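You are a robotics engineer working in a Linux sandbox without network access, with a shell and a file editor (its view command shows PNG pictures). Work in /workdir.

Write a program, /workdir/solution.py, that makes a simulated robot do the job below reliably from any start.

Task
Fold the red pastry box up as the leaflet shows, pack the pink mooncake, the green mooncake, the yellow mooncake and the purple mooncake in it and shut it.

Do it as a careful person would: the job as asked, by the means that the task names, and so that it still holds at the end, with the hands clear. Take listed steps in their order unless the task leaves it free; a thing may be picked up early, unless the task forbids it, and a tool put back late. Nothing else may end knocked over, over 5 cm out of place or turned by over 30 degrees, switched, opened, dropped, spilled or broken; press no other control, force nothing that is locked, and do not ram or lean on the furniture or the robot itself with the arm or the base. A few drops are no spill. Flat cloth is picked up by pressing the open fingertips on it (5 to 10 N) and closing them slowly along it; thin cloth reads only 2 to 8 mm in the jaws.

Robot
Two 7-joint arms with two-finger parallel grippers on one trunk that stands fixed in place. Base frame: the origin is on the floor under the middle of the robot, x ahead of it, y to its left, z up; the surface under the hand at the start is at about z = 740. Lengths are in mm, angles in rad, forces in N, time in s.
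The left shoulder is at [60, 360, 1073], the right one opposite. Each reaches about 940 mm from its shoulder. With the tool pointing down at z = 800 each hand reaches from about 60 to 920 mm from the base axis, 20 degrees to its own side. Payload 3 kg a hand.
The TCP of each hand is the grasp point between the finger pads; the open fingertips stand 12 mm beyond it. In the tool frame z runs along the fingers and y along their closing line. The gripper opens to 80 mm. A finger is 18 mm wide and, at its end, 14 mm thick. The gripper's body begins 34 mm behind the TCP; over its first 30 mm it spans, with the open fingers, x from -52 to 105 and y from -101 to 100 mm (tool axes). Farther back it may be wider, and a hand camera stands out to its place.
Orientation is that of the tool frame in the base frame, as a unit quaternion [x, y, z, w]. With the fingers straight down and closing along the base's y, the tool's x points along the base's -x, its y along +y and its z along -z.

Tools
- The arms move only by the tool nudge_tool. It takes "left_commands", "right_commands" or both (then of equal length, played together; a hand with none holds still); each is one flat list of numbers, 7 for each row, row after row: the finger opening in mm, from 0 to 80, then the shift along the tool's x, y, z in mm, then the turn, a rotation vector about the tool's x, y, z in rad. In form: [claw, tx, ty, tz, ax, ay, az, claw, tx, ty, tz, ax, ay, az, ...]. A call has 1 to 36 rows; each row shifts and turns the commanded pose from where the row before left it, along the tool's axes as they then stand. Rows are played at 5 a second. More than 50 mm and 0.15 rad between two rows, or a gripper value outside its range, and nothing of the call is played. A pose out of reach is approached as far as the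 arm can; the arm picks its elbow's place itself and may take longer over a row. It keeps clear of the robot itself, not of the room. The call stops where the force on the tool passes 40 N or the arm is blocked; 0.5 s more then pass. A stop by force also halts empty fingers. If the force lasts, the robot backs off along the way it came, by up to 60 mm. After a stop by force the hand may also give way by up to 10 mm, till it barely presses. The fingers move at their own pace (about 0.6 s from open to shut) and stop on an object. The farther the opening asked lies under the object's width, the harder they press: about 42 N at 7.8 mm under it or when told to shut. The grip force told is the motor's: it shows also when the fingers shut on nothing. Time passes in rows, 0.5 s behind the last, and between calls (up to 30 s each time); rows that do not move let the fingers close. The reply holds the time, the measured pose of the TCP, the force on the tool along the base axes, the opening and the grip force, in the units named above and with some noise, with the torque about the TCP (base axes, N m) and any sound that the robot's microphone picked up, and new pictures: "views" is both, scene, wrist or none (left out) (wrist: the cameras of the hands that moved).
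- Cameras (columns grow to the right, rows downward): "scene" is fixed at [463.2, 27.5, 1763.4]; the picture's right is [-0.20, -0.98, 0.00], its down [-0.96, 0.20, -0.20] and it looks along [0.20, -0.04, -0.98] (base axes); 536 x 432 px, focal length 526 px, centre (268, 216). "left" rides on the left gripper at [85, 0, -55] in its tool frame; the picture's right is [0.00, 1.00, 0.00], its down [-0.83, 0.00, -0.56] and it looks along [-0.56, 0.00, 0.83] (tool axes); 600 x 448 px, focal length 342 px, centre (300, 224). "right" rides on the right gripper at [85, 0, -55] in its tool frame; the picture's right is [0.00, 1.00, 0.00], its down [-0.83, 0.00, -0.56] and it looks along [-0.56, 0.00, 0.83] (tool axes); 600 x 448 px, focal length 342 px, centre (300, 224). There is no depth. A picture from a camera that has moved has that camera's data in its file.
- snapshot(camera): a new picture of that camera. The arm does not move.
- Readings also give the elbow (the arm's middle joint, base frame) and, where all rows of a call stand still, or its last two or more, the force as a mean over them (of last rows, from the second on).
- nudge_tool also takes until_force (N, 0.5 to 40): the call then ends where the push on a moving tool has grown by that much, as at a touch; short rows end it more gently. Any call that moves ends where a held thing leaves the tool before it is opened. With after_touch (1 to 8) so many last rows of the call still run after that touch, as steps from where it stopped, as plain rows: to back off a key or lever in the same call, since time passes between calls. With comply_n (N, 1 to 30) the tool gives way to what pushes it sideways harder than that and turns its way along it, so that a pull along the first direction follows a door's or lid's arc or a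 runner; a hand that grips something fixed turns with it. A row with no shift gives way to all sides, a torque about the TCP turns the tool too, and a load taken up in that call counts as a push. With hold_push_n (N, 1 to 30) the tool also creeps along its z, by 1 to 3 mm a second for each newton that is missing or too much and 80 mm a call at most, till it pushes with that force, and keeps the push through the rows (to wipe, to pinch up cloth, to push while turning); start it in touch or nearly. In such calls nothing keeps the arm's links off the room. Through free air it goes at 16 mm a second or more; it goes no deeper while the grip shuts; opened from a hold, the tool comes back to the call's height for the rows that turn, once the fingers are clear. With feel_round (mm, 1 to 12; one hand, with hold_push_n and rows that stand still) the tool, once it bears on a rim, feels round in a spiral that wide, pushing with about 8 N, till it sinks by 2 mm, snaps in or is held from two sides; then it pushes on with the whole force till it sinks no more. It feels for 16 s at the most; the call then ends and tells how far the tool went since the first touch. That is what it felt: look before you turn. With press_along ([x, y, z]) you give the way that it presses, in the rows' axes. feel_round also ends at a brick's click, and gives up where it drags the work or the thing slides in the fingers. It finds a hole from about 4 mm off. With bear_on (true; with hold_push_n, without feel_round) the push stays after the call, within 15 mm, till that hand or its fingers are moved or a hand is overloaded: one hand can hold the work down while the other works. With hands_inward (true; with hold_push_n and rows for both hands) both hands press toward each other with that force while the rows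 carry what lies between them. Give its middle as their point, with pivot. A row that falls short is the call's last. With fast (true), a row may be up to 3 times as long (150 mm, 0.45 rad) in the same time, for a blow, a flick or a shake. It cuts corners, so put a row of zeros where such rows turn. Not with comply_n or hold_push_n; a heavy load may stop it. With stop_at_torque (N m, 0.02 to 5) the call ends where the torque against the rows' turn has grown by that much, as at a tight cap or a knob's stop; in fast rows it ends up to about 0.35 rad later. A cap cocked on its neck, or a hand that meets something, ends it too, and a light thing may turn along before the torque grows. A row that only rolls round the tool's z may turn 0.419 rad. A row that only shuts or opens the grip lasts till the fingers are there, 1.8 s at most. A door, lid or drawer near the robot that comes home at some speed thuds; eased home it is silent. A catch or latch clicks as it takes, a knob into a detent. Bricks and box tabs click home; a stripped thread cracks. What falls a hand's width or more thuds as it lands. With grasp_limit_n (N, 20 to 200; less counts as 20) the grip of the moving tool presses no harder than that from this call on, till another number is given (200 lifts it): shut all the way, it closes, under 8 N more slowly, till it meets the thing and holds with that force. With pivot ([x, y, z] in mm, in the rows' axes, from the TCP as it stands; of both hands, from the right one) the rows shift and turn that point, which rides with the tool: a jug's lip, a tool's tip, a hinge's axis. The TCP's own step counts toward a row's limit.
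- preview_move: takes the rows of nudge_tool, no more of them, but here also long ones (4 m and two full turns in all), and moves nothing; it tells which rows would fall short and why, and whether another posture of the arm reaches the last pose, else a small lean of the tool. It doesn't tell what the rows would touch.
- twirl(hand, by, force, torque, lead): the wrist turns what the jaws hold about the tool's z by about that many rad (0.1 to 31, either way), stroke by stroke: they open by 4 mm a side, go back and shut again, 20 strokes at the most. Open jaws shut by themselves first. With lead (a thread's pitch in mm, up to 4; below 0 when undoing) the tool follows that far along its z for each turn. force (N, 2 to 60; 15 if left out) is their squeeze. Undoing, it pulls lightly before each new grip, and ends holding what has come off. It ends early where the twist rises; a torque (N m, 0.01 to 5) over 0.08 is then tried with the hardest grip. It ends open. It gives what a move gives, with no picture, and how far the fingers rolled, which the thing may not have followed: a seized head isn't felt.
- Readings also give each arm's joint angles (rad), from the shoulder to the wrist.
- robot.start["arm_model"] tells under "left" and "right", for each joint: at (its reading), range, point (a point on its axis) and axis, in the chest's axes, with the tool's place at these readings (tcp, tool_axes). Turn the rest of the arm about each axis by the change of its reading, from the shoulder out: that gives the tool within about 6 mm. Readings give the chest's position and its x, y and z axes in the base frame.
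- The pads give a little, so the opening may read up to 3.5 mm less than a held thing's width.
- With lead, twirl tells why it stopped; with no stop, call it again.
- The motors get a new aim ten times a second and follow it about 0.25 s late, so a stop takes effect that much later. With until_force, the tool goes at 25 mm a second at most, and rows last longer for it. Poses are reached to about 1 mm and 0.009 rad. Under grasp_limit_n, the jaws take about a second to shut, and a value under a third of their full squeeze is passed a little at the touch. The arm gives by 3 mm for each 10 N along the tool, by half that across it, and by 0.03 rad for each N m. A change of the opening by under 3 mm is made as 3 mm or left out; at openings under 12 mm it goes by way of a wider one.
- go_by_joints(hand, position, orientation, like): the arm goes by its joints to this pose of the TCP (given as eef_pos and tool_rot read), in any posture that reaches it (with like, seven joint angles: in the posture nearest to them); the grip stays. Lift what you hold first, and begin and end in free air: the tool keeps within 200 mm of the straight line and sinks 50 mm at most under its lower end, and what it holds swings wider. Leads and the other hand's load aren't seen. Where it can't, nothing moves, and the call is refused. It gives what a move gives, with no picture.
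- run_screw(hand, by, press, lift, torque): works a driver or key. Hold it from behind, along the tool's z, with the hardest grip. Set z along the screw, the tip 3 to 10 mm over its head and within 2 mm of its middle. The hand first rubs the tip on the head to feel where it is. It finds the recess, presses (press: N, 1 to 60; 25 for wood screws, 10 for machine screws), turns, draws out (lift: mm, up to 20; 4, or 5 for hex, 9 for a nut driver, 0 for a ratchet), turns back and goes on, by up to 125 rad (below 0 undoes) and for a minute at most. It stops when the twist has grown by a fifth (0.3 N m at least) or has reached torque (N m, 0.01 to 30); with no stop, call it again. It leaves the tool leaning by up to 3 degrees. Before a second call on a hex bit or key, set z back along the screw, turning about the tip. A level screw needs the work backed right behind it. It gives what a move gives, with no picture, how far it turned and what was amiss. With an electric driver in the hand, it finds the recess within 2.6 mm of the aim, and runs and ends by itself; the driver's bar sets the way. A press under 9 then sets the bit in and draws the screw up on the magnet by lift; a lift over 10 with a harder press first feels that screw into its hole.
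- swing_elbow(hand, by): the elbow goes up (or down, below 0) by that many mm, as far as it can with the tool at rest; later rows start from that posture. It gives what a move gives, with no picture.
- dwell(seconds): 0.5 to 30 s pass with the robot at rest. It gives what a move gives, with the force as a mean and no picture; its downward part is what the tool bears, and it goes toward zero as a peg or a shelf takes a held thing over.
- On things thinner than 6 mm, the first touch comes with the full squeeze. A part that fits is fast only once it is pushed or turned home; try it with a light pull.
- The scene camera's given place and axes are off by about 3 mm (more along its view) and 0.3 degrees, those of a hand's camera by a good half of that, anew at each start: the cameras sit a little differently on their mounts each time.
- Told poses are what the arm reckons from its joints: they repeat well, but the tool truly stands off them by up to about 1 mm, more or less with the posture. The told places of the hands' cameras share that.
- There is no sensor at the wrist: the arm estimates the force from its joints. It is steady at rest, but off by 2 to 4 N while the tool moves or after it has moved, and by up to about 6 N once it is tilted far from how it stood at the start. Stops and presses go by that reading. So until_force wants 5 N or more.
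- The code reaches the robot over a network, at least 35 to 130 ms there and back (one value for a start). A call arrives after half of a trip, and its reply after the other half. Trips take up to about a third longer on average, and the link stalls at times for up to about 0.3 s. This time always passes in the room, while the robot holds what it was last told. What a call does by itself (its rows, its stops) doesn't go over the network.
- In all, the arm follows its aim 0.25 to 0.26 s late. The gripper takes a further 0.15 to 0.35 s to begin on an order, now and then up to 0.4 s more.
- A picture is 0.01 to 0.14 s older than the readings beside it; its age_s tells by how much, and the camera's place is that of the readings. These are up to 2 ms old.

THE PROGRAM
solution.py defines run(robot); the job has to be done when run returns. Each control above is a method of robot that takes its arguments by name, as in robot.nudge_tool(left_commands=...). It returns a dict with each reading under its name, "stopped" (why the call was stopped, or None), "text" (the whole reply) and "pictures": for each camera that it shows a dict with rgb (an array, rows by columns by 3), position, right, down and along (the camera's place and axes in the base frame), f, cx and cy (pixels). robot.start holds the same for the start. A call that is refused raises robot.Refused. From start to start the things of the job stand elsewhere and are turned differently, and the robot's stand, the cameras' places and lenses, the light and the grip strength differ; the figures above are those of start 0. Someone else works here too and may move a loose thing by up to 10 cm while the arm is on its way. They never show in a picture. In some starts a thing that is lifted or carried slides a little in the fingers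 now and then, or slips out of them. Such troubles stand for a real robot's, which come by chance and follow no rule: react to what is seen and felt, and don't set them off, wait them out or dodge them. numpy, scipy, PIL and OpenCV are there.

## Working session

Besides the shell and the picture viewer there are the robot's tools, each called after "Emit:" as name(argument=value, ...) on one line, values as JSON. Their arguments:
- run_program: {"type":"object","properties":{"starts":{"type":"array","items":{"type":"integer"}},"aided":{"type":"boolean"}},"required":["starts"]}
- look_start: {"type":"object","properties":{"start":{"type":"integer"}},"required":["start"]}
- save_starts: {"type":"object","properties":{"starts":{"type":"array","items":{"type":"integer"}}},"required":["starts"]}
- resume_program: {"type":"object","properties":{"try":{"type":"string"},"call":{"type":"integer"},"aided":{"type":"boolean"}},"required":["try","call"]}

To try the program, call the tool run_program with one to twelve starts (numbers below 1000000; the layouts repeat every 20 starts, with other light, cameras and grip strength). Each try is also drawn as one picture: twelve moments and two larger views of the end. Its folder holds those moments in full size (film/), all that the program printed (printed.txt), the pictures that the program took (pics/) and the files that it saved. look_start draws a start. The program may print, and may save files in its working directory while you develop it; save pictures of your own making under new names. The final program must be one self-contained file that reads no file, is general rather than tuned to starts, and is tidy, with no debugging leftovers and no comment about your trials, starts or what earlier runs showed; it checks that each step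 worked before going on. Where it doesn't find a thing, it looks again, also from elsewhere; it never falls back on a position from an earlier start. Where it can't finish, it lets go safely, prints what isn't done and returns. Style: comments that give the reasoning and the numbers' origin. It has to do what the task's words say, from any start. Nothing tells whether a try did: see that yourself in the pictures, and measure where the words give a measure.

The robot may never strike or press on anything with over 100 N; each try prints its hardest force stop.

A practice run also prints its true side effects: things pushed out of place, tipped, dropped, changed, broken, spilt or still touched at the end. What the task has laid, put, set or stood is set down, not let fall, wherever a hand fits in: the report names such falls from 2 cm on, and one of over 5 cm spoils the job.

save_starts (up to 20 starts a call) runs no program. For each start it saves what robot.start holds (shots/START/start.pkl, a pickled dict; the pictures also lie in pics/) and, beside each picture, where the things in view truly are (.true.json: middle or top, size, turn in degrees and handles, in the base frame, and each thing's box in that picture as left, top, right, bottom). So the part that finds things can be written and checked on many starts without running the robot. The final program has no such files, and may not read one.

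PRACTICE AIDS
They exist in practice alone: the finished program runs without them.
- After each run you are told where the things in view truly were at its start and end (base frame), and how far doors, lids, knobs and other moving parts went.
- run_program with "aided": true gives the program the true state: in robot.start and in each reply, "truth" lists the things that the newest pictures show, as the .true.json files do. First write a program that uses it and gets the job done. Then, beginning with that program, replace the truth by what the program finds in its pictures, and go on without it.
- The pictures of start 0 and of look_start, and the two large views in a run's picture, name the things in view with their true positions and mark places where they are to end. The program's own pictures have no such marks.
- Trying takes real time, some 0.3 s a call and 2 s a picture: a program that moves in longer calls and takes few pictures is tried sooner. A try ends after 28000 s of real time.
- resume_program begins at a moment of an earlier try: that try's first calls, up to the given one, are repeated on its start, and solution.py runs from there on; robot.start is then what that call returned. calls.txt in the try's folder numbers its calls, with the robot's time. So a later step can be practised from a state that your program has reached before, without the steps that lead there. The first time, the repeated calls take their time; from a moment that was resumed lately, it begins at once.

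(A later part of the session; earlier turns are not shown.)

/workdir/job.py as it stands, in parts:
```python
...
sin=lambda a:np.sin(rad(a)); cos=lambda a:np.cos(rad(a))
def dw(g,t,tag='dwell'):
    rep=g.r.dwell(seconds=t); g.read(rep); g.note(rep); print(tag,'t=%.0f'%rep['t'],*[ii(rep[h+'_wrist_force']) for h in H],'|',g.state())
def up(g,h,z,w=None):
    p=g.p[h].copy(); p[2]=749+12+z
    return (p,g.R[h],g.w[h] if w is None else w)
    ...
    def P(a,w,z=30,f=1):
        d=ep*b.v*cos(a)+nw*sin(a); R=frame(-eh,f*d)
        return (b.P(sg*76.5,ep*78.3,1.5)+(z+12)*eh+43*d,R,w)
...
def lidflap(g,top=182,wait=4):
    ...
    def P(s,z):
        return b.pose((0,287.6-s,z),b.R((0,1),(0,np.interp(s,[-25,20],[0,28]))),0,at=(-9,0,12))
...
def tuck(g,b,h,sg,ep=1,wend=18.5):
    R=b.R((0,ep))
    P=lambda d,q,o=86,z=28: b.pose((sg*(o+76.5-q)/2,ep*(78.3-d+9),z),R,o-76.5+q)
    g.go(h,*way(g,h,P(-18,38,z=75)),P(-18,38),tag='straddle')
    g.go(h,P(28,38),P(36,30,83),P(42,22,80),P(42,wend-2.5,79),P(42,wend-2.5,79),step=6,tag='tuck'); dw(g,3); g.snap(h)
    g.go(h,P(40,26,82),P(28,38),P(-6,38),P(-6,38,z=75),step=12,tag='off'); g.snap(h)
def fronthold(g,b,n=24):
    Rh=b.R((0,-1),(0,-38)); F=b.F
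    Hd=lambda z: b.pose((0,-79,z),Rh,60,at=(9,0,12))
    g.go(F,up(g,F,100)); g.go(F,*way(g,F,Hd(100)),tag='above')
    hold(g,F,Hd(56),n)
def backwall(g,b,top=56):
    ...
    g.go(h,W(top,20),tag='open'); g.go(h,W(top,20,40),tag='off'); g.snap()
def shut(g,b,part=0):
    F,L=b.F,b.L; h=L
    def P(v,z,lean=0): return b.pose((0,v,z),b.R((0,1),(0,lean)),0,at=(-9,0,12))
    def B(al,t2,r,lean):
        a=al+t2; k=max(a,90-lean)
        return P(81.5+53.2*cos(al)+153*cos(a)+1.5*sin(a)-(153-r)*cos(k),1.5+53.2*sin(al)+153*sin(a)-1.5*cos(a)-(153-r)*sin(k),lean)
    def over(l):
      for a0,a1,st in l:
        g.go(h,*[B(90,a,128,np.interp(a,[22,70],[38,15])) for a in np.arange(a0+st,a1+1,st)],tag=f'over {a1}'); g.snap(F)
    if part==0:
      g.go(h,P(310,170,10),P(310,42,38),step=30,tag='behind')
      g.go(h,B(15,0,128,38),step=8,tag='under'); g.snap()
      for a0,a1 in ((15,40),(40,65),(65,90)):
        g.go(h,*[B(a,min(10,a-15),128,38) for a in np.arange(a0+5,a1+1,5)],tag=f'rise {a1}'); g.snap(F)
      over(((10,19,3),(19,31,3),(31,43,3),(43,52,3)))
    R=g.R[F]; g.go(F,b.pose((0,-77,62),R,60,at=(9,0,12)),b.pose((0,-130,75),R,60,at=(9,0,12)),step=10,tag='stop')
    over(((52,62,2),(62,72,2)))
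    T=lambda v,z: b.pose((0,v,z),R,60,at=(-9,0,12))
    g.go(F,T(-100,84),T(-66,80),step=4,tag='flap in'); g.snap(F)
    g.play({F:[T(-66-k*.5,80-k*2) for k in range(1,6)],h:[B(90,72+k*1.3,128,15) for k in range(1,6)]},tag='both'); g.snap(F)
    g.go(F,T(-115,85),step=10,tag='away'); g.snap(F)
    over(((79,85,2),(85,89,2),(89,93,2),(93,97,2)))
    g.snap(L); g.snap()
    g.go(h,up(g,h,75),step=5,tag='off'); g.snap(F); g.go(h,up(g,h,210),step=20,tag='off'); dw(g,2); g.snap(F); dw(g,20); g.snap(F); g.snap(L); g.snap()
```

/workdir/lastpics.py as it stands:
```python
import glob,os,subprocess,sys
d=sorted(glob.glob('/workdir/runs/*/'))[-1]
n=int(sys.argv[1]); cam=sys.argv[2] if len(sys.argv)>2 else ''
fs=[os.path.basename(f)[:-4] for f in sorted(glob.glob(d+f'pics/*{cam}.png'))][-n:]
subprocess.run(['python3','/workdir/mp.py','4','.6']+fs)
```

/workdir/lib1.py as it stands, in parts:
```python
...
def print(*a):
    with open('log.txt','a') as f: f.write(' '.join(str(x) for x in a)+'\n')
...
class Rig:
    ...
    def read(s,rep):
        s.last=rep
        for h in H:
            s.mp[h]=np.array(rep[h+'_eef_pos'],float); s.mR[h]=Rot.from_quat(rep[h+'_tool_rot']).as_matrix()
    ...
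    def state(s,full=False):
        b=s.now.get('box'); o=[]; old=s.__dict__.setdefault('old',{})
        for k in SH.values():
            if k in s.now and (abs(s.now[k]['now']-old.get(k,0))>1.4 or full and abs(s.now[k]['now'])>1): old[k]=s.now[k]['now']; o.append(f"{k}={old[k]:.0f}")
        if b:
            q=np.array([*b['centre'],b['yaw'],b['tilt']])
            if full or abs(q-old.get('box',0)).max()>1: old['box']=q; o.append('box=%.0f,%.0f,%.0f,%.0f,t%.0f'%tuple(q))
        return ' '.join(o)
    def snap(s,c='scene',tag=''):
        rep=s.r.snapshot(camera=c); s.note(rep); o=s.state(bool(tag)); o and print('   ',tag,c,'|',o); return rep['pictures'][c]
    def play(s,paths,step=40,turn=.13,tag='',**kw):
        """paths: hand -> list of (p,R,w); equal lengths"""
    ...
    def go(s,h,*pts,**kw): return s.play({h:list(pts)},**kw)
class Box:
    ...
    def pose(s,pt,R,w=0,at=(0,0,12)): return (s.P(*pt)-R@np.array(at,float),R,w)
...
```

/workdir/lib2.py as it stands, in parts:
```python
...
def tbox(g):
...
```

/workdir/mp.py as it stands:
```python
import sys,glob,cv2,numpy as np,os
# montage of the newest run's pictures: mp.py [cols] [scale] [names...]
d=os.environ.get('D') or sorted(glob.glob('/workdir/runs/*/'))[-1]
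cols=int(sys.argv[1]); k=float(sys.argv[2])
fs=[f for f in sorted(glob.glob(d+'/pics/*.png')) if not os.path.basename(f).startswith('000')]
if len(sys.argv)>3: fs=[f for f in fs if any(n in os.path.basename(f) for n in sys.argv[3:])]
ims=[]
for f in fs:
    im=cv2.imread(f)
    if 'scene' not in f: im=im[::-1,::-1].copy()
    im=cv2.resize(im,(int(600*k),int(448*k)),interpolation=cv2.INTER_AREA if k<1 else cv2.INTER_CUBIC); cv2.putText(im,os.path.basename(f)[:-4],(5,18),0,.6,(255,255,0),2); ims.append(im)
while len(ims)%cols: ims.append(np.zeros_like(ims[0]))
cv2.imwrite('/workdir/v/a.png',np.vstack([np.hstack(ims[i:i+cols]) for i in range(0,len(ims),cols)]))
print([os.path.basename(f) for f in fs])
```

Emit:
resume_program(try="030_start3", call=160, aided=true)

```text
start 3: the program ran to its end; ended at 346 s after 49 calls; force stops 1, the hardest at 40 N; side effects: pastry box roll is still touched; picture: runs/047_start3/film.png
truly, at the start (base frame, mm): red pastry box middle [587.0, 116.0, 750.0], turned 180.0 degrees; pink mooncake middle [513.0, 362.0, 760.0], turned 149.0 degrees; red pastry box inside top [587.0, 114.0, 752.0], turned 180.0 degrees; green mooncake middle [546.0, -371.0, 757.0], turned -61.0 degrees; yellow mooncake middle [737.0, 293.0, 760.0], turned -5.0 degrees; purple mooncake middle [748.0, -278.0, 759.0], turned -95.0 degrees; red pastry box lid flap middle [585.0, -194.0, 750.0], turned to 0.0 degrees (shut 90.0, open 0.0); red pastry box right lid wing middle [493.0, -98.0, 750.0], turned to 0.0 degrees (shut 90.0, open 0.0); red pastry box lid middle [585.0, -95.0, 750.0], turned to 0.0 degrees (shut 90.0, open 0.0); red pastry box left lid wing middle [678.0, -99.0, 750.0], turned to 0.0 degrees (shut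 90.0, open 0.0); red pastry box right back ear middle [483.0, 9.0, 750.0], turned to 0.0 degrees (shut 90.0, open 0.0); red pastry box back wall middle [586.0, 8.0, 750.0], turned to -0.0 degrees (shut 90.0, open 0.0); red pastry box right front ear middle [484.0, 224.0, 750.0], turned to -0.0 degrees (shut 90.0, open 0.0); maple pastry board middle [586.0, 22.0, 744.0], turned -90.0 degrees; red pastry box inner wall middle [588.0, 283.0, 750.0], turned to 0.0 degrees (shut 90.0, open 0.0); red pastry box wall top middle [588.0, 254.0, 750.0], turned to 0.0 degrees (shut 90.0, open 0.0)
truly, at the end (base frame, mm): red pastry box middle [549.0, 111.0, 750.0], turned 179.0 degrees; pink mooncake middle [514.0, 361.0, 760.0], turned 149.0 degrees; red pastry box inside top [549.0, 109.0, 752.0], turned 179.0 degrees; green mooncake middle [547.0, -373.0, 757.0], turned -61.0 degrees; yellow mooncake middle [738.0, 293.0, 760.0], turned -5.0 degrees; purple mooncake middle [752.0, -278.0, 758.0], turned -96.0 degrees; red pastry box wall top middle [550.0, 190.0, 804.0], turned to 90.2 degrees (shut 90.0, open 0.0); red pastry box lid flap middle [544.0, -166.0, 824.0], turned to 86.0 degrees (shut 90.0, open 0.0); red pastry box front wall middle [550.0, 193.0, 777.0], turned to 89.5 degrees (shut 90.0, open 0.0); red pastry box inner wall middle [550.0, 186.0, 777.0], turned to 89.0 degrees (shut 90.0, open 0.0); red pastry box right front ear middle [503.0, 190.0, 776.0], turned to 89.6 degrees (shut 90.0, open 0.0); red pastry box left front ear middle [597.0, 189.0, 776.0], turned to 89.6 degrees (shut 90.0, open 0.0); red pastry box lid middle [545.0, -96.0, 784.0], turned to -2.4 degrees (shut 90.0, open 0.0); red pastry box right lid wing middle [473.0, -93.0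, 805.0], turned to 90.5 degrees (shut 90.0, open 0.0); red pastry box left lid wing middle [616.0, -95.0, 805.0], turned to 93.5 degrees (shut 90.0, open 0.0); red pastry box right side middle [473.0, 112.0, 777.0], turned to 91.4 degrees (shut 90.0, open 0.0)
truly, parts that move: red pastry box lid flap turns from 90 (shut) to 0 (open) degrees: 0 at the start, -0.1 to 149.3 on the way, 86 at the end; red pastry box right lid wing turns from 90 (shut) to 0 (open) degrees: 0 at the start, 0 to 163.4 on the way, 90.5 at the end; red pastry box lid turns from 90 (shut) to 0 (open) degrees: 0 at the start, -2.9 to 5.3 on the way, -2.4 at the end; red pastry box left lid wing turns from 90 (shut) to 0 (open) degrees: 0 at the start, 0 to 160.3 on the way, 93.5 at the end; red pastry box right back ear turns from 90 (shut) to 0 (open) degrees: 0 at the start, -61.3 to 160.1 on the way, 93.2 at the end; red pastry box back wall turns from 90 (shut) to 0 (open) degrees: -0 at the start, -2.1 to 14.9 on the way, 14.9 at the end; red pastry box right front ear turns from 90 (shut) to 0 (open) degrees: -0 at the start, -61 to 145.2 on the way, 89.6 at the end; red pastry box inner wall turns from 90 (shut) to 0 (open) degrees: 0 at the start, 0 to 109.1 on the way, 89 at the end
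```

```bash
cd /workdir && ./lg 1; python3 lastpics.py 16
```

```text
/workdir/runs/047_start3/
     scene | lW=94 rW=95 rBE=80 lBE=81 lS=91 box=546,110,750,179,t0
above t=265 l e0,1,0 F0,0,-1 | rS=90
over t=267 l e0,0,1 F-1,0,0 | 
hold t=268 l e0,-1,6 F-1,2,12 | 
hold t=269 l e1,0,12 F-6,8,25 | 
above t=272 r e0,0,1 F1,0,2 | 
over t=273 r e0,0,1 F0,-1,1 | 
board t=274 r e0,1,2 F-1,0,4 | 
edge t=276 r e-1,-3,0 F0,-10,2 | 
edge at -0.39846861027594827 0.3875190013363863
prise t=280 r e0,-3,2 F2,-8,5 | FL=47
back t=281 r e0,0,0 F0,1,1 | FL=19
turned t=285 r e0,0,0 F1,0,1 | 
again t=286 r e1,-1,0 F4,-4,0 | FL=39
overfold t=290 r e0,0,1 F1,-2,4 | FL=149 box=548,109,750,179,t0
dwell t=294 -2,4,24 1,-2,4 | 
off t=297 r e0,0,1 F2,0,0 | FL=86
release t=299 l e-1,0,0 F0,1,-1 | 
above t=302 l e-1,1,0 F-1,1,-1 w59.7,0.0 | IW=90 WT=90 FW=90 rFE=90 lFE=90
over t=303 l e0,1,0 F0,0,0 w59.7,0.1 | 
hold t=304 l e0,0,6 F-2,1,16 w59.7,0.5 | 
hold t=305 l e1,0,9 F-2,0,28 w59.7,1.0 | 
straddle t=307 r e-1,0,1 F2,1,0 w47.0,0.1 | 
tuck t=311 r e-1,1,1 F0,0,3 w19.4,0.4 | lBE=160
dwell t=314 -1,0,27 0,0,3 | 
off t=317 r e-1,0,1 F1,-2,-1 w47.5,0.0 | lBE=93
straddle t=319 r e0,1,0 F2,0,0 w47.5,0.1 | 
tuck t=322 r e0,1,0 F1,0,4 w19.7,0.1 | rBE=160
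dwell t=325 -1,0,27 0,0,4 | 
off t=328 r e-1,1,0 F0,-1,1 w47.5,0.0 | rBE=93
wing t=330 r e0,1,0 F0,-2,2 w23.5,0.0 | 
pinch t=331 r e-1,1,0 F-1,-2,1 | rW=90
lift t=333 r e-1,-2,0 F-1,-4,2 | LID=5 box=549,110,755,179,t3
lift t=335 r e-1,-1,1 F0,-3,0 | LID=-0 box=549,110,752,179,t1
dwell t=339 0,0,26 0,-2,0 | 
open t=340 r e-1,1,1 F0,0,1 w20.0,0.1 | BW=15 box=549,110,750,179,t0
off t=341 r e-1,0,0 F0,0,1 w20.0,0.2 | LID=-3
behind t=344 r e0,1,0 F2,-2,1 | 
under t=346 r e0,-4,1 F2,1,-1 STOP stopped in row 6 (left hand): the force on the tool passed its limit at 40 N (the readings are from after the  | 
['193_scene.png', '194_scene.png', '212_right.png', '214_scene.png', '215_scene.png', '224_right.png', '227_right.png', '231_right.png', '233_right.png', '242_scene.png', '245_scene.png', '246_right.png']
```

```bash
cd /workdir && tail -8 runs/047_start3/calls.txt; python3 - <<'E'
s=open('job.py').read()
s=s.replace("""      g.go(h,P(310,170,10),P(310,42,38),step=30,tag='behind')
      g.go(h,B(15,0,128,38),step=8,tag='under'); g.snap()
      for a0,a1 in ((15,40),(40,65),(65,90)):
        g.go(h,*[B(a,min(10,a-15),128,38) for a in np.arange(a0+5,a1+1,5)],tag=f'rise {a1}'); g.snap(F)
""","""      g.go(h,P(310,170,10),P(290,35,38),step=30,tag='behind')
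      v=290
      for i in range(12):
        v-=2.5; g.go(h,P(v,35,38)); e=(g.mp[h]-g.p[h])@b.v
        if e>1.5: break
      v+=e; q=np.array([v-81.5,35-1.5]); k=np.array([sin(38),cos(38)]); t=-q@k+np.sqrt((q@k)**2-q@q+207.5**2); q=q+t*k
      a=np.degrees(np.arctan2(q[1],q[0])); print('lid end at',v,t,a,g.state())
      for a0,a1 in ((a,40),(40,65),(65,90)):
        g.go(h,*[B(x,min(10,x-a+3),np.interp(x,[a,50],[153-t,128]),38) for x in np.linspace(a0,a1,6)[1:]],tag=f'rise {a1}'); g.snap(F)
""")
open('job.py','w').write(s)
E
cat > solution.py <<'E'
import sys
sys.path.insert(0,'/workdir')
from job import *
def run(robot):
    g=Rig(robot); g.snap(); b=tbox(g)
    g.p[b.F]=g.p[b.F]-Z*7
    shut(g,b)
E
```

```text
202 338.8 s dwell
203 340.0 s nudge_tool
204 341.1 s nudge_tool
205 341.1 s snapshot
206 344.2 s nudge_tool
207 346.1 s nudge_tool
208 346.1 s snapshot
209 346.2 s snapshot
```

```bash
cd /workdir && sed -i 's/Z\*7/Z*9/' solution.py
```

```text
(no output)
```

Emit:
resume_program(try="047_start3", call=205, aided=true)

```text
start 3: the program ran to its end; ended at 405 s after 55 calls; force stops 0; side effects: none; picture: runs/048_start3/film.png
truly, at the start (base frame, mm): red pastry box middle [587.0, 116.0, 750.0], turned 180.0 degrees; pink mooncake middle [513.0, 362.0, 760.0], turned 149.0 degrees; red pastry box inside top [587.0, 114.0, 752.0], turned 180.0 degrees; green mooncake middle [546.0, -371.0, 757.0], turned -61.0 degrees; yellow mooncake middle [737.0, 293.0, 760.0], turned -5.0 degrees; purple mooncake middle [748.0, -278.0, 759.0], turned -95.0 degrees; red pastry box lid flap middle [585.0, -194.0, 750.0], turned to 0.0 degrees (shut 90.0, open 0.0); red pastry box right lid wing middle [493.0, -98.0, 750.0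], turned to 0.0 degrees (shut 90.0, open 0.0); red pastry box lid middle [585.0, -95.0, 750.0], turned to 0.0 degrees (shut 90.0, open 0.0); red pastry box left lid wing middle [678.0, -99.0, 750.0], turned to 0.0 degrees (shut 90.0, open 0.0); red pastry box right back ear middle [483.0, 9.0, 750.0], turned to 0.0 degrees (shut 90.0, open 0.0); red pastry box back wall middle [586.0, 8.0, 750.0], turned to -0.0 degrees (shut 90.0, open 0.0); red pastry box right front ear middle [484.0, 224.0, 750.0], turned to -0.0 degrees (shut 90.0, open 0.0); maple pastry board middle [586.0, 22.0, 744.0], turned -90.0 degrees; red pastry box inner wall middle [588.0, 283.0, 750.0], turned to 0.0 degrees (shut 90.0, open 0.0); red pastry box wall top middle [588.0, 254.0, 750.0], turned to 0.0 degrees (shut 90.0, open 0.0)
truly, at the end (base frame, mm): red pastry box middle [548.0, 106.0, 750.0], turned 179.0 degrees; pink mooncake middle [514.0, 362.0, 760.0], turned 149.0 degrees; green mooncake middle [547.0, -373.0, 757.0], turned -61.0 degrees; yellow mooncake middle [738.0, 293.0, 760.0], turned -5.0 degrees; purple mooncake middle [752.0, -278.0, 758.0], turned -96.0 degrees; red pastry box wall top middle [549.0, 185.0, 804.0], turned to 90.0 degrees (shut 90.0, open 0.0); red pastry box lid flap middle [549.0, 176.0, 800.0], turned to 91.7 degrees (shut 90.0, open 0.0); red pastry box front wall middle [549.0, 188.0, 777.0], turned to 89.5 degrees (shut 90.0, open 0.0); red pastry box lid middle [548.0, 98.0, 813.0], turned to 85.9 degrees (shut 90.0, open 0.0); red pastry box right lid wing middle [476.0, 105.0, 793.0], turned to 90.5 degrees (shut 90.0, open 0.0); red pastry box left lid wing middle [618.0, 103.0, 793.0], turned to 93.5 degrees (shut 90.0, open 0.0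); red pastry box right side middle [472.0, 107.0, 777.0], turned to 91.4 degrees (shut 90.0, open 0.0); red pastry box left side middle [624.0, 105.0, 777.0], turned to 91.2 degrees (shut 90.0, open 0.0); red pastry box back wall middle [546.0, 23.0, 777.0], turned to 87.1 degrees (shut 90.0, open 0.0); maple pastry board middle [587.0, 22.0, 744.0], turned -90.0 degrees
truly, parts that move: red pastry box lid flap turns from 90 (shut) to 0 (open) degrees: 0 at the start, 0 to 149.3 on the way, 91.7 at the end; red pastry box right lid wing turns from 90 (shut) to 0 (open) degrees: 0 at the start, 0 to 95.4 on the way, 90.5 at the end; red pastry box lid turns from 90 (shut) to 0 (open) degrees: 0 at the start, -3 to 91.9 on the way, 85.9 at the end; red pastry box left lid wing turns from 90 (shut) to 0 (open) degrees: 0 at the start, 0 to 93.5 on the way, 93.5 at the end; red pastry box right back ear turns from 90 (shut) to 0 (open) degrees: 0 at the start, 0 to 160.1 on the way, 93.2 at the end; red pastry box back wall turns from 90 (shut) to 0 (open) degrees: -0 at the start, -0.4 to 90.6 on the way, 87.1 at the end; red pastry box right front ear turns from 90 (shut) to 0 (open) degrees: -0 at the start, -0 to -0 on the way, -0 at the end; red pastry box inner wall turns from 90 (shut) to 0 (open) degrees: 0 at the start, 0 to 89.5 on the way, 89.3 at the end
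```

```bash
cd /workdir && ./lg 1; python3 lastpics.py 16
```

```text
/workdir/runs/048_start3/
     scene | IW=89 WT=90 rW=90 rBE=93 lBE=93 FL=86 LID=-3 BW=15 rS=91 lS=91 box=549,110,750,179,t0
behind t=344 r e0,0,0 F2,-2,1 | lW=94
lid end at 270.5393348691571 20.2664751131571 13.792751895157602 
rise 40 t=353 r e0,-3,3 F3,-10,4 | LID=20 BW=32
     left | FW=90
rise 65 t=354 r e0,1,0 F3,-2,1 | LID=14 BW=60 box=549,111,752,179,t1
rise 90 t=356 r e0,0,0 F1,-3,1 | BW=87
over 19 t=357 r e-1,0,0 F2,-3,2 | LID=17 BW=91
over 31 t=358 r e-1,0,1 F1,-3,1 | LID=29
over 43 t=360 r e-1,0,0 F1,-1,1 | LID=42
over 52 t=361 r e0,0,0 F4,-2,3 | LID=51
stop t=363 l e-3,-2,1 F0,-1,0 w59.7,0.1 | box=548,112,750,179,t0
over 62 t=365 r e-1,1,0 F0,-3,4 | LID=60 box=548,115,750,179,t0
over 72 t=366 r e-1,0,0 F1,0,4 | LID=71 box=548,117,750,179,t0
flap in t=370 l e-3,-1,1 F0,1,-1 w59.7,0.0 | FL=105 LID=72 box=549,108,750,179,t0
both t=371 l e-2,-1,0 F-1,0,0 w59.7,0.0 r e0,1,0 F2,1,2 | FL=97 LID=79 box=548,106,750,179,t0
away t=373 l e-2,-1,1 F0,-1,-1 w59.7,0.0 | 
over 85 t=374 r e0,1,0 F1,0,2 | FL=93 LID=87
over 89 t=375 r e0,0,0 F1,1,3 | FL=89 LID=91
over 93 t=376 r e0,1,6 F-2,-3,15 | 
over 97 t=377 r e0,2,15 F-7,-6,28 | 
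off t=380 r e0,0,1 F0,-1,0 | LID=86 BW=87
     left | FL=92
off t=382 r e0,0,0 F1,-1,1 | 
dwell t=384 0,-1,-1 0,-1,1 | 
dwell t=405 0,-1,-1 0,-1,1 | 
['273_left.png', '275_left.png', '277_left.png', '279_left.png', '281_left.png', '283_left.png', '285_left.png', '287_left.png', '289_left.png', '290_right.png', '291_scene.png', '293_left.png', '296_left.png', '299_left.png', '300_right.png', '301_scene.png']
```

View /workdir/v/a.png

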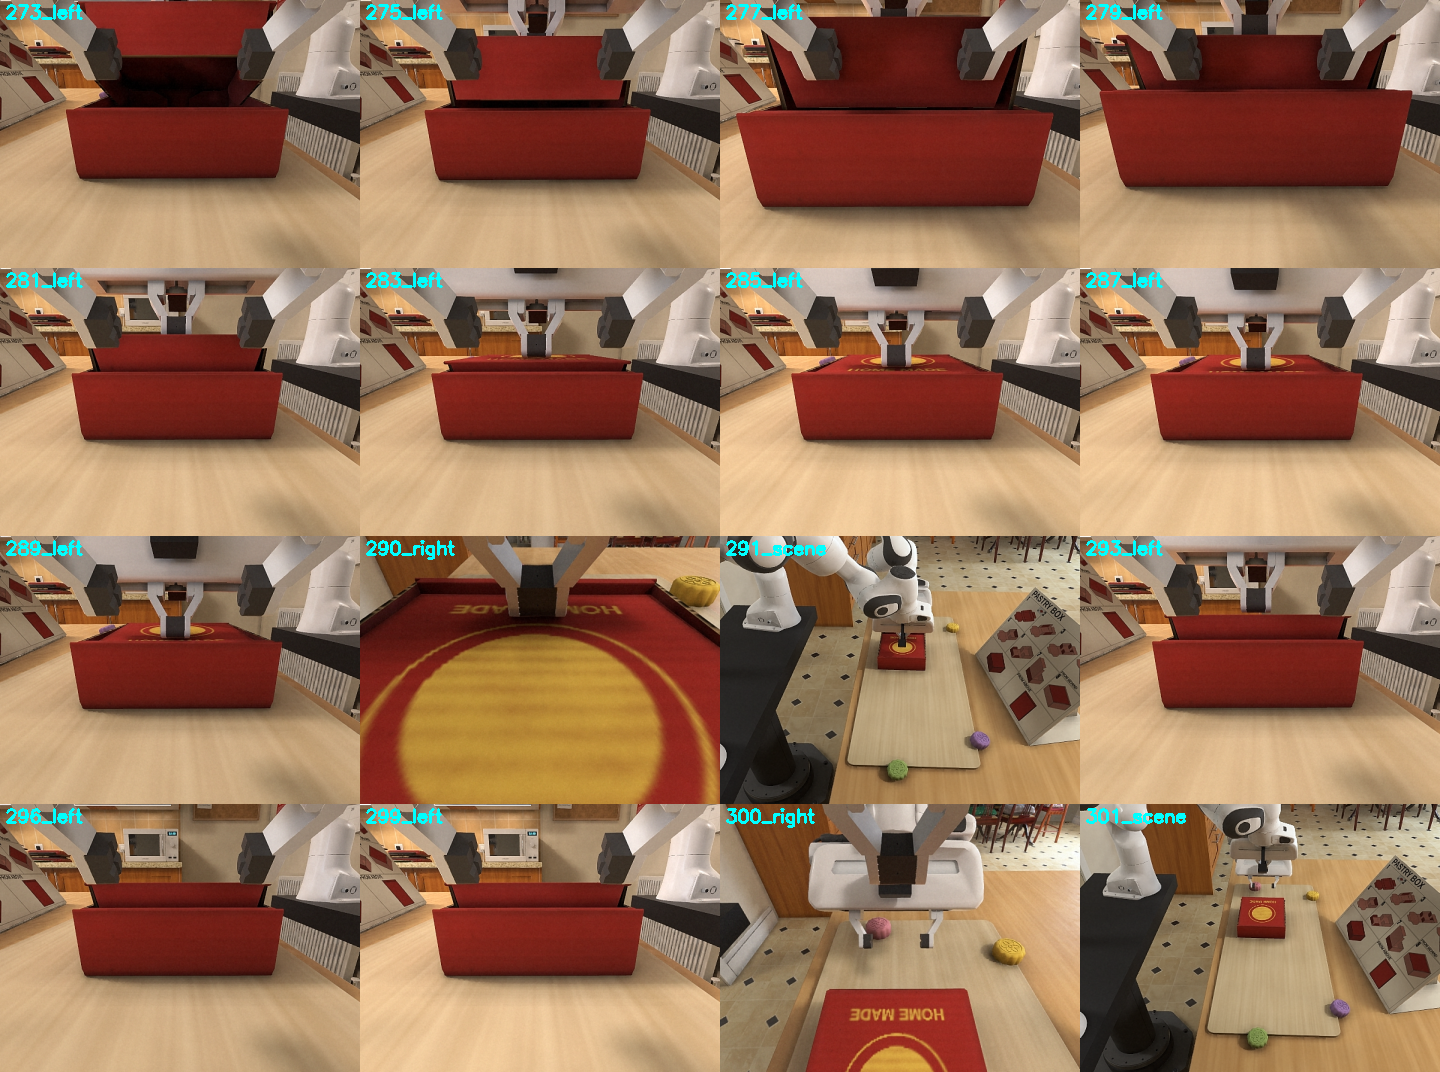

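```bash
cd /workdir; python3 - <<'E'
s=open('job.py').read()
s=s.replace("T(-100,84),T(-66,80)","T(-112,86),T(-66,80)").replace("def fronthold(g,b,n=24)","def fronthold(g,b,n=22)")
s=s.replace("dw(g,2); g.snap(F); dw(g,20);","dw(g,2); g.snap(F); dw(g,20); g.snap(F,'END'); g.snap('scene','END');")
open('job.py','w').write(s)
E
cat > solution.py <<'E'
import sys
sys.path.insert(0,'/workdir')
from job import *
def run(robot):
    g=Rig(robot); lidflap(g,130); g.snap(); b=tbox(g)
    fronthold(g,b)
    for sg in (1,-1): tuck(g,b,b.L,sg,wend=19.5)
    backwall(g,b); shut(g,b)
E
```

```text
(no output)
```

Emit:
resume_program(try="030_start3", call=160, aided=true)

```text
start 3: the program ran to its end; ended at 380 s after 90 calls; force stops 1, the hardest at 46 N; side effects: pastry box lid is still touched; picture: runs/049_start3/film.png
truly, at the start (base frame, mm): red pastry box middle [587.0, 116.0, 750.0], turned 180.0 degrees; pink mooncake middle [513.0, 362.0, 760.0], turned 149.0 degrees; red pastry box inside top [587.0, 114.0, 752.0], turned 180.0 degrees; green mooncake middle [546.0, -371.0, 757.0], turned -61.0 degrees; yellow mooncake middle [737.0, 293.0, 760.0], turned -5.0 degrees; purple mooncake middle [748.0, -278.0, 759.0], turned -95.0 degrees; red pastry box lid flap middle [585.0, -194.0, 750.0], turned to 0.0 degrees (shut 90.0, open 0.0); red pastry box right lid wing middle [493.0, -98.0, 750.0], turned to 0.0 degrees (shut 90.0, open 0.0); red pastry box lid middle [585.0, -95.0, 750.0], turned to 0.0 degrees (shut 90.0, open 0.0); red pastry box left lid wing middle [678.0, -99.0, 750.0], turned to 0.0 degrees (shut 90.0, open 0.0); red pastry box right back ear middle [483.0, 9.0, 750.0], turned to 0.0 degrees (shut 90.0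, open 0.0); red pastry box back wall middle [586.0, 8.0, 750.0], turned to -0.0 degrees (shut 90.0, open 0.0); red pastry box right front ear middle [484.0, 224.0, 750.0], turned to -0.0 degrees (shut 90.0, open 0.0); maple pastry board middle [586.0, 22.0, 744.0], turned -90.0 degrees; red pastry box inner wall middle [588.0, 283.0, 750.0], turned to 0.0 degrees (shut 90.0, open 0.0); red pastry box wall top middle [588.0, 254.0, 750.0], turned to 0.0 degrees (shut 90.0, open 0.0)
truly, at the end (base frame, mm): red pastry box middle [547.0, 104.0, 750.0], turned 179.0 degrees; green mooncake middle [547.0, -373.0, 757.0], turned -61.0 degrees; yellow mooncake middle [738.0, 293.0, 760.0], turned -5.0 degrees; purple mooncake middle [752.0, -278.0, 758.0], turned -96.0 degrees; red pastry box lid flap middle [548.0, 184.0, 816.0], turned to -64.0 degrees (shut 90.0, open 0.0); red pastry box wall top middle [548.0, 183.0, 803.0], turned to 91.1 degrees (shut 90.0, open 0.0); red pastry box lid middle [547.0, 97.0, 800.0], turned to 94.9 degrees (shut 90.0, open 0.0); red pastry box inner wall middle [548.0, 179.0, 777.0], turned to 88.1 degrees (shut 90.0, open 0.0); red pastry box front wall middle [548.0, 186.0, 777.0], turned to 89.4 degrees (shut 90.0, open 0.0); red pastry box left lid wing middle [618.0, 99.0, 779.0], turned to 92.9 degrees (shut 90.0, open 0.0); red pastry box left side middle [623.0, 103.0, 777.0], turned to 91.2 degrees (shut 90.0, open 0.0); red pastry box right side middle [471.0, 105.0, 777.0], turned to 91.4 degrees (shut 90.0, open 0.0); red pastry box back wall middle [546.0, 21.0, 777.0], turned to 87.7 degrees (shut 90.0, open 0.0); maple pastry board middle [587.0, 22.0, 744.0], turned -90.0 degrees; pastry box leaflet middle [934.0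, -58.0, 873.0], turned -80.0 degrees
truly, parts that move: red pastry box lid flap turns from 90 (shut) to 0 (open) degrees: 0 at the start, -65.7 to 129.1 on the way, -64 at the end; red pastry box right lid wing turns from 90 (shut) to 0 (open) degrees: 0 at the start, 0 to 95.4 on the way, 90.6 at the end; red pastry box lid turns from 90 (shut) to 0 (open) degrees: 0 at the start, -3 to 95.1 on the way, 94.9 at the end; red pastry box left lid wing turns from 90 (shut) to 0 (open) degrees: 0 at the start, 0 to 93.5 on the way, 92.9 at the end; red pastry box right back ear turns from 90 (shut) to 0 (open) degrees: 0 at the start, 0 to 160 on the way, 89.5 at the end; red pastry box back wall turns from 90 (shut) to 0 (open) degrees: -0 at the start, -0.1 to 90.6 on the way, 87.7 at the end; red pastry box right front ear turns from 90 (shut) to 0 (open) degrees: -0 at the start, -0 to 90 on the way, 89.6 at the end; red pastry box inner wall turns from 90 (shut) to 0 (open) degrees: 0 at the start, 0 to 89.5 on the way, 88.1 at the end
```

```bash
cd /workdir; ./lg 1 | tail -42; python3 lastpics.py 16
```

```text
over t=302 l e-1,0,0 F-1,0,1 w59.7,0.1 | 
hold t=304 l e0,0,5 F-2,-1,15 w59.7,0.1 | 
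hold t=304 l e1,0,8 F-1,-2,21 w59.7,0.1 | 
straddle t=307 r e-1,0,1 F0,0,1 w47.0,0.1 | 
tuck t=310 r e-1,1,1 F0,0,1 w19.4,0.2 | lBE=160
dwell t=314 0,-2,21 1,0,1 | 
     right | lFE=90
off t=316 r e-1,0,1 F0,1,1 w47.2,0.2 | lBE=94
straddle t=319 r e1,1,1 F0,-1,3 w47.2,0.0 | 
tuck t=322 r e0,1,1 F1,-2,2 w19.7,0.1 | rBE=160
dwell t=326 0,0,20 1,-2,2 | 
     right | rFE=90
off t=328 r e0,0,0 F1,2,1 w47.8,0.0 | rBE=93
wing t=331 r e0,1,0 F1,0,2 w23.8,0.1 | 
pinch t=332 r e0,1,0 F-2,1,1 | rW=90
lift t=334 r e-1,-1,0 F-2,-4,1 | LID=4 BW=20 box=548,110,754,179,t2
lift t=336 r e-1,-1,1 F0,-4,0 | LID=-1 BW=53 box=549,110,752,179,t1
dwell t=339 1,1,20 0,-3,0 | 
open t=341 r e0,1,1 F1,-1,0 w20.0,0.0 | LID=-3 BW=15 box=549,110,750,179,t0
off t=342 r e0,1,1 F2,2,1 w20.0,0.1 | 
behind t=345 r e1,1,0 F3,-2,2 | 
lid end at 268.3000050980064 23.018786356589032 14.4102345123598 
rise 40 t=354 r e1,-3,4 F0,-8,6 | LID=12
     left | FW=90
rise 65 t=356 r e0,1,1 F0,-1,1 | LID=9 BW=65
rise 90 t=358 r e-1,1,1 F1,-1,1 | BW=90
over 19 t=359 r e0,1,2 F1,-3,1 | LID=17
over 31 t=360 r e0,0,2 F2,-3,0 | LID=29
over 43 t=362 r e0,1,2 F2,-4,1 | LID=41
over 52 t=363 r e0,-3,7 F-6,-15,13 | FL=67 LID=47 box=549,112,750,180,t0
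stop t=365 l e-1,0,0 F0,-1,0 w59.7,0.1 | FL=60 LID=50
over 62 t=368 r e0,1,2 F0,0,2 | LID=59 box=549,117,750,180,t0
over 72 t=369 r e-1,1,2 F1,0,2 | LID=69 box=548,119,750,180,t0
flap in t=372 l e-1,0,-1 F0,2,-1 w59.7,0.1 | FL=88 LID=73 box=548,102,750,179,t0
both t=374 l e0,2,1 F0,6,3 w59.7,0.1 r e0,-1,13 F-5,-11,22 | 
away t=376 l e-1,0,0 F-1,0,0 w59.7,0.0 | IW=88 FL=83 LID=75 BW=88 box=550,106,750,179,t0
over 85 t=377 r e-1,1,3 F0,1,4 | FL=45 LID=85 BW=91 box=548,102,750,179,t0
over 89 t=378 r e0,2,6 F-3,-2,9 | FL=12 LID=88
over 93 t=379 r e0,2,13 F-4,-3,19 | FL=-19
     left | FL=-22 LID=89
over 97 t=380 r e1,1,15 F2,-2,7 STOP stopped in row 2 (right hand): the force on the tool passed its limit at 46 N (the readings are from after the | FL=-66 LID=95 BW=88 box=549,104,750,179,t0
     scene | rBE=90 lBE=90 FL=-64 box=544,104,750,180,t0
['258_left.png', '260_left.png', '262_left.png', '265_left.png', '267_left.png', '269_left.png', '272_left.png', '274_left.png', '276_left.png', '278_left.png', '280_left.png', '282_left.png', '284_left.png', '286_left.png', '289_scene.png', '290_right.png']
```

```bash
cd /workdir && python3 - <<'E'
s=open('job.py').read()
s=s.replace("Rh=b.R((0,-1),(0,-38)); F=b.F","Rh=b.R((0,-1),(0,-45)); F=b.F")
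i=s.index('def shut')
s=s[:i]+'''def shut(g,b,part=0):
    F,L=b.F,b.L; h=L
    def P(v,z,lean=0): return b.pose((0,v,z),b.R((0,1),(0,lean)),0,at=(-9,0,12))
    def B(al,t2,r,lean):
        a=al+t2; k=max(a,90-lean)
        return P(81.5+53.2*cos(al)+153*cos(a)+1.5*sin(a)-(153-r)*cos(k),1.5+53.2*sin(al)+153*sin(a)-1.5*cos(a)-(153-r)*sin(k),lean)
    on=lambda e,r: np.array([81.5-r*cos(e)+1.5*sin(e),54.7+r*sin(e)+1.5*cos(e)])
    def A(q,lean,w):
        R=b.R((-1,0),(0,lean)); return b.pose((0,*q),R,w,at=(0,-w/2*np.sign(R[:,1]@b.v),12))
    def K(e,gap=.3):
        q=np.array([83+gap,47.]); d=np.array([-cos(e),sin(e)]); o=on(e,0)-q; r=-o@d+np.sqrt((o@d)**2-o@o+80**2); a=on(e,r)
        return A(a,np.degrees(np.arctan2(a[1]-q[1],q[0]-a[0])),80)
    if part<1:
      g.go(h,P(310,170,10),P(290,35,38),step=30,tag='behind')
      v=290
      for i in range(12):
        v-=2.5; g.go(h,P(v,35,38)); e=(g.mp[h]-g.p[h])@b.v
        if e>1.5: break
      v+=e; q=np.array([v-81.5,35-1.5]); k=np.array([sin(38),cos(38)]); t=-q@k+np.sqrt((q@k)**2-q@q+207.5**2); q=q+t*k
      a=np.degrees(np.arctan2(q[1],q[0])); print('lid end at',v,t,a,g.state())
      for a0,a1 in ((a,40),(40,65),(65,90)):
        g.go(h,*[B(x,min(8,x-a+3),np.interp(x,[a,50,60,88],[153-t,128,128,96]),np.interp(x,[45,75],[38,48])) for x in np.linspace(a0,a1,6)[1:]],tag=f'rise {a1}'); g.snap(F)
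      g.go(h,*[B(90,x,96,np.interp(x,[20,50],[48,40])) for x in np.arange(11,51,3)],tag='over'); g.snap(F)
      g.go(h,A(on(40,87),40,0),tag='roll'); g.snap(F)
      g.go(h,*[A(on(40,87-k*3),40,k*16) for k in range(1,6)],A(on(40,72),40,80),tag='spread'); g.snap(F)
      g.go(h,K(40,4),K(38,2),K(35,1.5),K(33,1),tag='clamp'); g.snap(F); g.snap()
    R=b.R((0,-1),(0,-38)); T=lambda v,z: b.pose((0,v,z),R,60,at=(-9,0,12))
    g.go(F,b.pose((0,-80,61),g.R[F],60,at=(9,0,12)),T(-100,80),T(-112,90),step=10,tag='away')
    g.go(h,*[K(e) for e in np.linspace(31,20,6)],tag='down'); g.snap(F)
    g.go(F,T(-85,88),T(-65,84),step=4,tag='flap in'); g.snap(F)
    g.play({F:[T(-65-k*.65,84-k*3.1) for k in range(1,6)],h:[K(20-k*1.3) for k in range(1,6)]},tag='both'); g.snap(F)
    g.go(F,T(-82,72),T(-115,85),step=6,tag='away'); g.snap(F)
    for e0,e1 in ((13,6),(6,-1),(-1,-5)): g.go(h,*[K(e) for e in np.linspace(e0,e1,5)[1:]],tag=f'down {e1}'); g.snap(F)
    dw(g,4); g.snap(L); g.snap()
    g.go(h,K(-1,2),K(2,4),step=2,tag='ease'); g.snap(F)
    g.go(h,up(g,h,75),step=5,tag='off'); g.snap(F); g.go(h,up(g,h,210),step=20,tag='off'); dw(g,2); g.snap(F); dw(g,20); g.snap(F,'END'); g.snap('scene','END')
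'''
open('job.py','w').write(s)
E
cat > solution.py <<'E'
import sys
sys.path.insert(0,'/workdir')
from job import *
def run(robot):
    g=Rig(robot); g.snap(); b=tbox(g)
    fronthold(g,b)
    for sg in (1,-1): tuck(g,b,b.L,sg,wend=19.5)
    backwall(g,b); shut(g,b)
E
grep -B1 -A6 "^off.*FL=7" runs/049_start3/log.txt; grep -E " 29[5-9]\." runs/049_start3/calls.txt
```

```text
dwell t=294 -1,4,24 1,-2,3 | 
off t=296 r e-1,0,0 F1,0,0 | FL=74
release t=298 l e-1,0,0 F0,0,-2 | 
above t=301 l e-1,1,1 F0,0,-2 w59.7,0.1 | 
over t=302 l e-1,0,0 F-1,0,1 w59.7,0.1 | 
hold t=304 l e0,0,5 F-2,-1,15 w59.7,0.1 | 
hold t=304 l e1,0,8 F-1,-2,21 w59.7,0.1 | 
straddle t=307 r e-1,0,1 F0,0,1 w47.0,0.1 | 
176 296.4 s nudge_tool
177 296.5 s snapshot
178 298.5 s nudge_tool
179 298.5 s snapshot
180 298.6 s snapshot
181 299.3 s nudge_tool
```

Emit:
resume_program(try="049_start3", call=180, aided=true)

```text
start 3: the program ran to its end; ended at 414 s after 79 calls; force stops 0; side effects: none; picture: runs/050_start3/film.png
truly, at the start (base frame, mm): red pastry box middle [587.0, 116.0, 750.0], turned 180.0 degrees; pink mooncake middle [513.0, 362.0, 760.0], turned 149.0 degrees; red pastry box inside top [587.0, 114.0, 752.0], turned 180.0 degrees; green mooncake middle [546.0, -371.0, 757.0], turned -61.0 degrees; yellow mooncake middle [737.0, 293.0, 760.0], turned -5.0 degrees; purple mooncake middle [748.0, -278.0, 759.0], turned -95.0 degrees; red pastry box lid flap middle [585.0, -194.0, 750.0], turned to 0.0 degrees (shut 90.0, open 0.0); red pastry box right lid wing middle [493.0, -98.0, 750.0], turned to 0.0 degrees (shut 90.0, open 0.0); red pastry box lid middle [585.0, -95.0, 750.0], turned to 0.0 degrees (shut 90.0, open 0.0); red pastry box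 left lid wing middle [678.0, -99.0, 750.0], turned to 0.0 degrees (shut 90.0, open 0.0); red pastry box right back ear middle [483.0, 9.0, 750.0], turned to 0.0 degrees (shut 90.0, open 0.0); red pastry box back wall middle [586.0, 8.0, 750.0], turned to -0.0 degrees (shut 90.0, open 0.0); red pastry box right front ear middle [484.0, 224.0, 750.0], turned to -0.0 degrees (shut 90.0, open 0.0); maple pastry board middle [586.0, 22.0, 744.0], turned -90.0 degrees; red pastry box inner wall middle [588.0, 283.0, 750.0], turned to 0.0 degrees (shut 90.0, open 0.0); red pastry box wall top middle [588.0, 254.0, 750.0], turned to 0.0 degrees (shut 90.0, open 0.0)
truly, at the end (base frame, mm): pink mooncake middle [514.0, 361.0, 760.0], turned 149.0 degrees; green mooncake middle [547.0, -373.0, 757.0], turned -61.0 degrees; yellow mooncake middle [738.0, 293.0, 760.0], turned -5.0 degrees; purple mooncake middle [752.0, -278.0, 758.0], turned -96.0 degrees; red pastry box wall top middle [549.0, 190.0, 804.0], turned to 90.3 degrees (shut 90.0, open 0.0); red pastry box front wall middle [549.0, 193.0, 777.0], turned to 89.5 degrees (shut 90.0, open 0.0); red pastry box inner wall middle [549.0, 186.0, 777.0], turned to 89.0 degrees (shut 90.0, open 0.0); red pastry box lid flap middle [548.0, 181.0, 776.0], turned to 85.5 degrees (shut 90.0, open 0.0); red pastry box lid middle [547.0, 104.0, 801.0], turned to 94.2 degrees (shut 90.0, open 0.0); red pastry box left lid wing middle [618.0, 105.0, 780.0], turned to 93.4 degrees (shut 90.0, open 0.0); red pastry box left side middle [623.0, 110.0, 777.0], turned to 90.6 degrees (shut 90.0, open 0.0); red pastry box right side middle [471.0, 112.0, 777.0], turned to 91.4 degrees (shut 90.0, open 0.0); red pastry box right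 lid wing middle [475.0, 108.0, 780.0], turned to 91.0 degrees (shut 90.0, open 0.0); red pastry box back wall middle [546.0, 29.0, 777.0], turned to 87.9 degrees (shut 90.0, open 0.0); maple pastry board middle [587.0, 22.0, 744.0], turned -90.0 degrees; pastry box leaflet middle [934.0, -58.0, 873.0], turned -80.0 degrees
truly, parts that move: red pastry box lid flap turns from 90 (shut) to 0 (open) degrees: 0 at the start, 0 to 129.1 on the way, 85.5 at the end; red pastry box right lid wing turns from 90 (shut) to 0 (open) degrees: 0 at the start, 0 to 95.4 on the way, 91 at the end; red pastry box lid turns from 90 (shut) to 0 (open) degrees: 0 at the start, -3 to 94.2 on the way, 94.2 at the end; red pastry box left lid wing turns from 90 (shut) to 0 (open) degrees: 0 at the start, 0 to 93.5 on the way, 93.4 at the end; red pastry box right back ear turns from 90 (shut) to 0 (open) degrees: 0 at the start, 0 to 161.3 on the way, 91.6 at the end; red pastry box back wall turns from 90 (shut) to 0 (open) degrees: -0 at the start, -0.1 to 90.6 on the way, 87.9 at the end; red pastry box right front ear turns from 90 (shut) to 0 (open) degrees: -0 at the start, -0 to 90 on the way, 89.6 at the end; red pastry box inner wall turns from 90 (shut) to 0 (open) degrees: 0 at the start, 0 to 89.5 on the way, 89 at the end
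```

```bash
cd /workdir; ./lg 1 | tail -36; python3 lastpics.py 20
```

```text
dwell t=326 -1,0,22 0,-1,3 | rBE=160
     right | rFE=90
off t=328 r e0,0,1 F1,0,0 w47.5,0.1 | rBE=92
wing t=330 r e0,1,0 F0,-2,2 w24.6,0.1 | 
pinch t=332 r e-1,1,1 F-1,-3,3 | rW=91
lift t=334 r e0,-1,0 F-3,-5,1 | LID=5 BW=18 box=549,110,754,179,t3
lift t=336 r e0,-1,0 F-1,-2,2 | LID=-0 BW=53 box=549,110,752,179,t1
dwell t=339 -1,0,22 0,-1,2 | 
open t=340 r e0,1,1 F0,-1,0 w20.0,0.1 | LID=-3 BW=15 box=549,110,750,179,t0
off t=341 r e1,1,0 F0,-1,1 w20.0,0.0 | 
behind t=344 r e0,1,0 F2,-2,2 | 
lid end at 269.02609284907595 22.12970880512765 14.210586112575609 
rise 40 t=352 r e0,-3,4 F1,-11,9 | LID=13
     left | FW=90
rise 65 t=354 r e0,1,0 F1,-2,0 | LID=10 BW=62 box=549,111,752,179,t1
rise 90 t=356 r e0,1,1 F0,-1,1 | BW=88
over t=359 r e1,1,1 F0,-2,1 | LID=48 BW=91
roll t=362 r e1,1,1 F2,-4,1 | box=549,111,750,179,t0
spread t=364 r e0,1,1 F2,0,0 | 
clamp t=366 r e1,1,1 F1,-3,2 | LID=55
away t=368 l e0,0,1 F-1,-1,-1 w59.7,0.0 | 
down t=370 r e1,1,1 F4,-4,1 | LID=66 box=549,117,750,179,t0
flap in t=373 l e1,0,1 F-1,3,-1 w59.7,0.1 | FL=106 LID=69 box=548,109,750,179,t0
both t=374 l e0,0,2 F0,2,1 w59.7,0.0 r e1,1,1 F1,-3,1 | LID=75
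away t=377 l e0,0,2 F0,0,-2 w59.7,0.1 | FL=98
down 6 t=378 r e1,1,0 F2,-1,2 | FL=94 LID=84 box=548,111,750,179,t0
down -1 t=380 r e1,0,0 F0,0,3 | FL=88 LID=92 BW=89
down -5 t=381 r e1,1,3 F-1,-1,7 | 
dwell t=386 0,0,-1 -1,-1,7 | 
ease t=387 r e1,1,0 F2,0,0 | LID=94
off t=389 r e1,0,0 F0,-1,1 | 
off t=391 r e1,0,0 F-1,-1,1 | 
dwell t=393 0,0,-1 -1,-1,1 | 
dwell t=414 0,0,-1 -1,-1,1 | 
    END left | IW=89 WT=90 FW=90 rW=91 rBE=92 LID=94 BW=88 rS=91 lS=91
    END scene | IW=89 WT=90 FW=90 rW=91 rBE=92 LID=94 BW=88 rS=91 lS=91
['261_left.png', '263_left.png', '266_left.png', '268_left.png', '270_left.png', '271_scene.png', '274_left.png', '276_left.png', '278_left.png', '280_left.png', '282_left.png', '284_left.png', '286_left.png', '289_right.png', '290_scene.png', '292_left.png', '294_left.png', '297_left.png', '300_left.png', '301_scene.png']
```

```bash
cd /workdir; python3 lastpics.py 12
```

```text
['278_left.png', '280_left.png', '282_left.png', '284_left.png', '286_left.png', '289_right.png', '290_scene.png', '292_left.png', '294_left.png', '297_left.png', '300_left.png', '301_scene.png']
```

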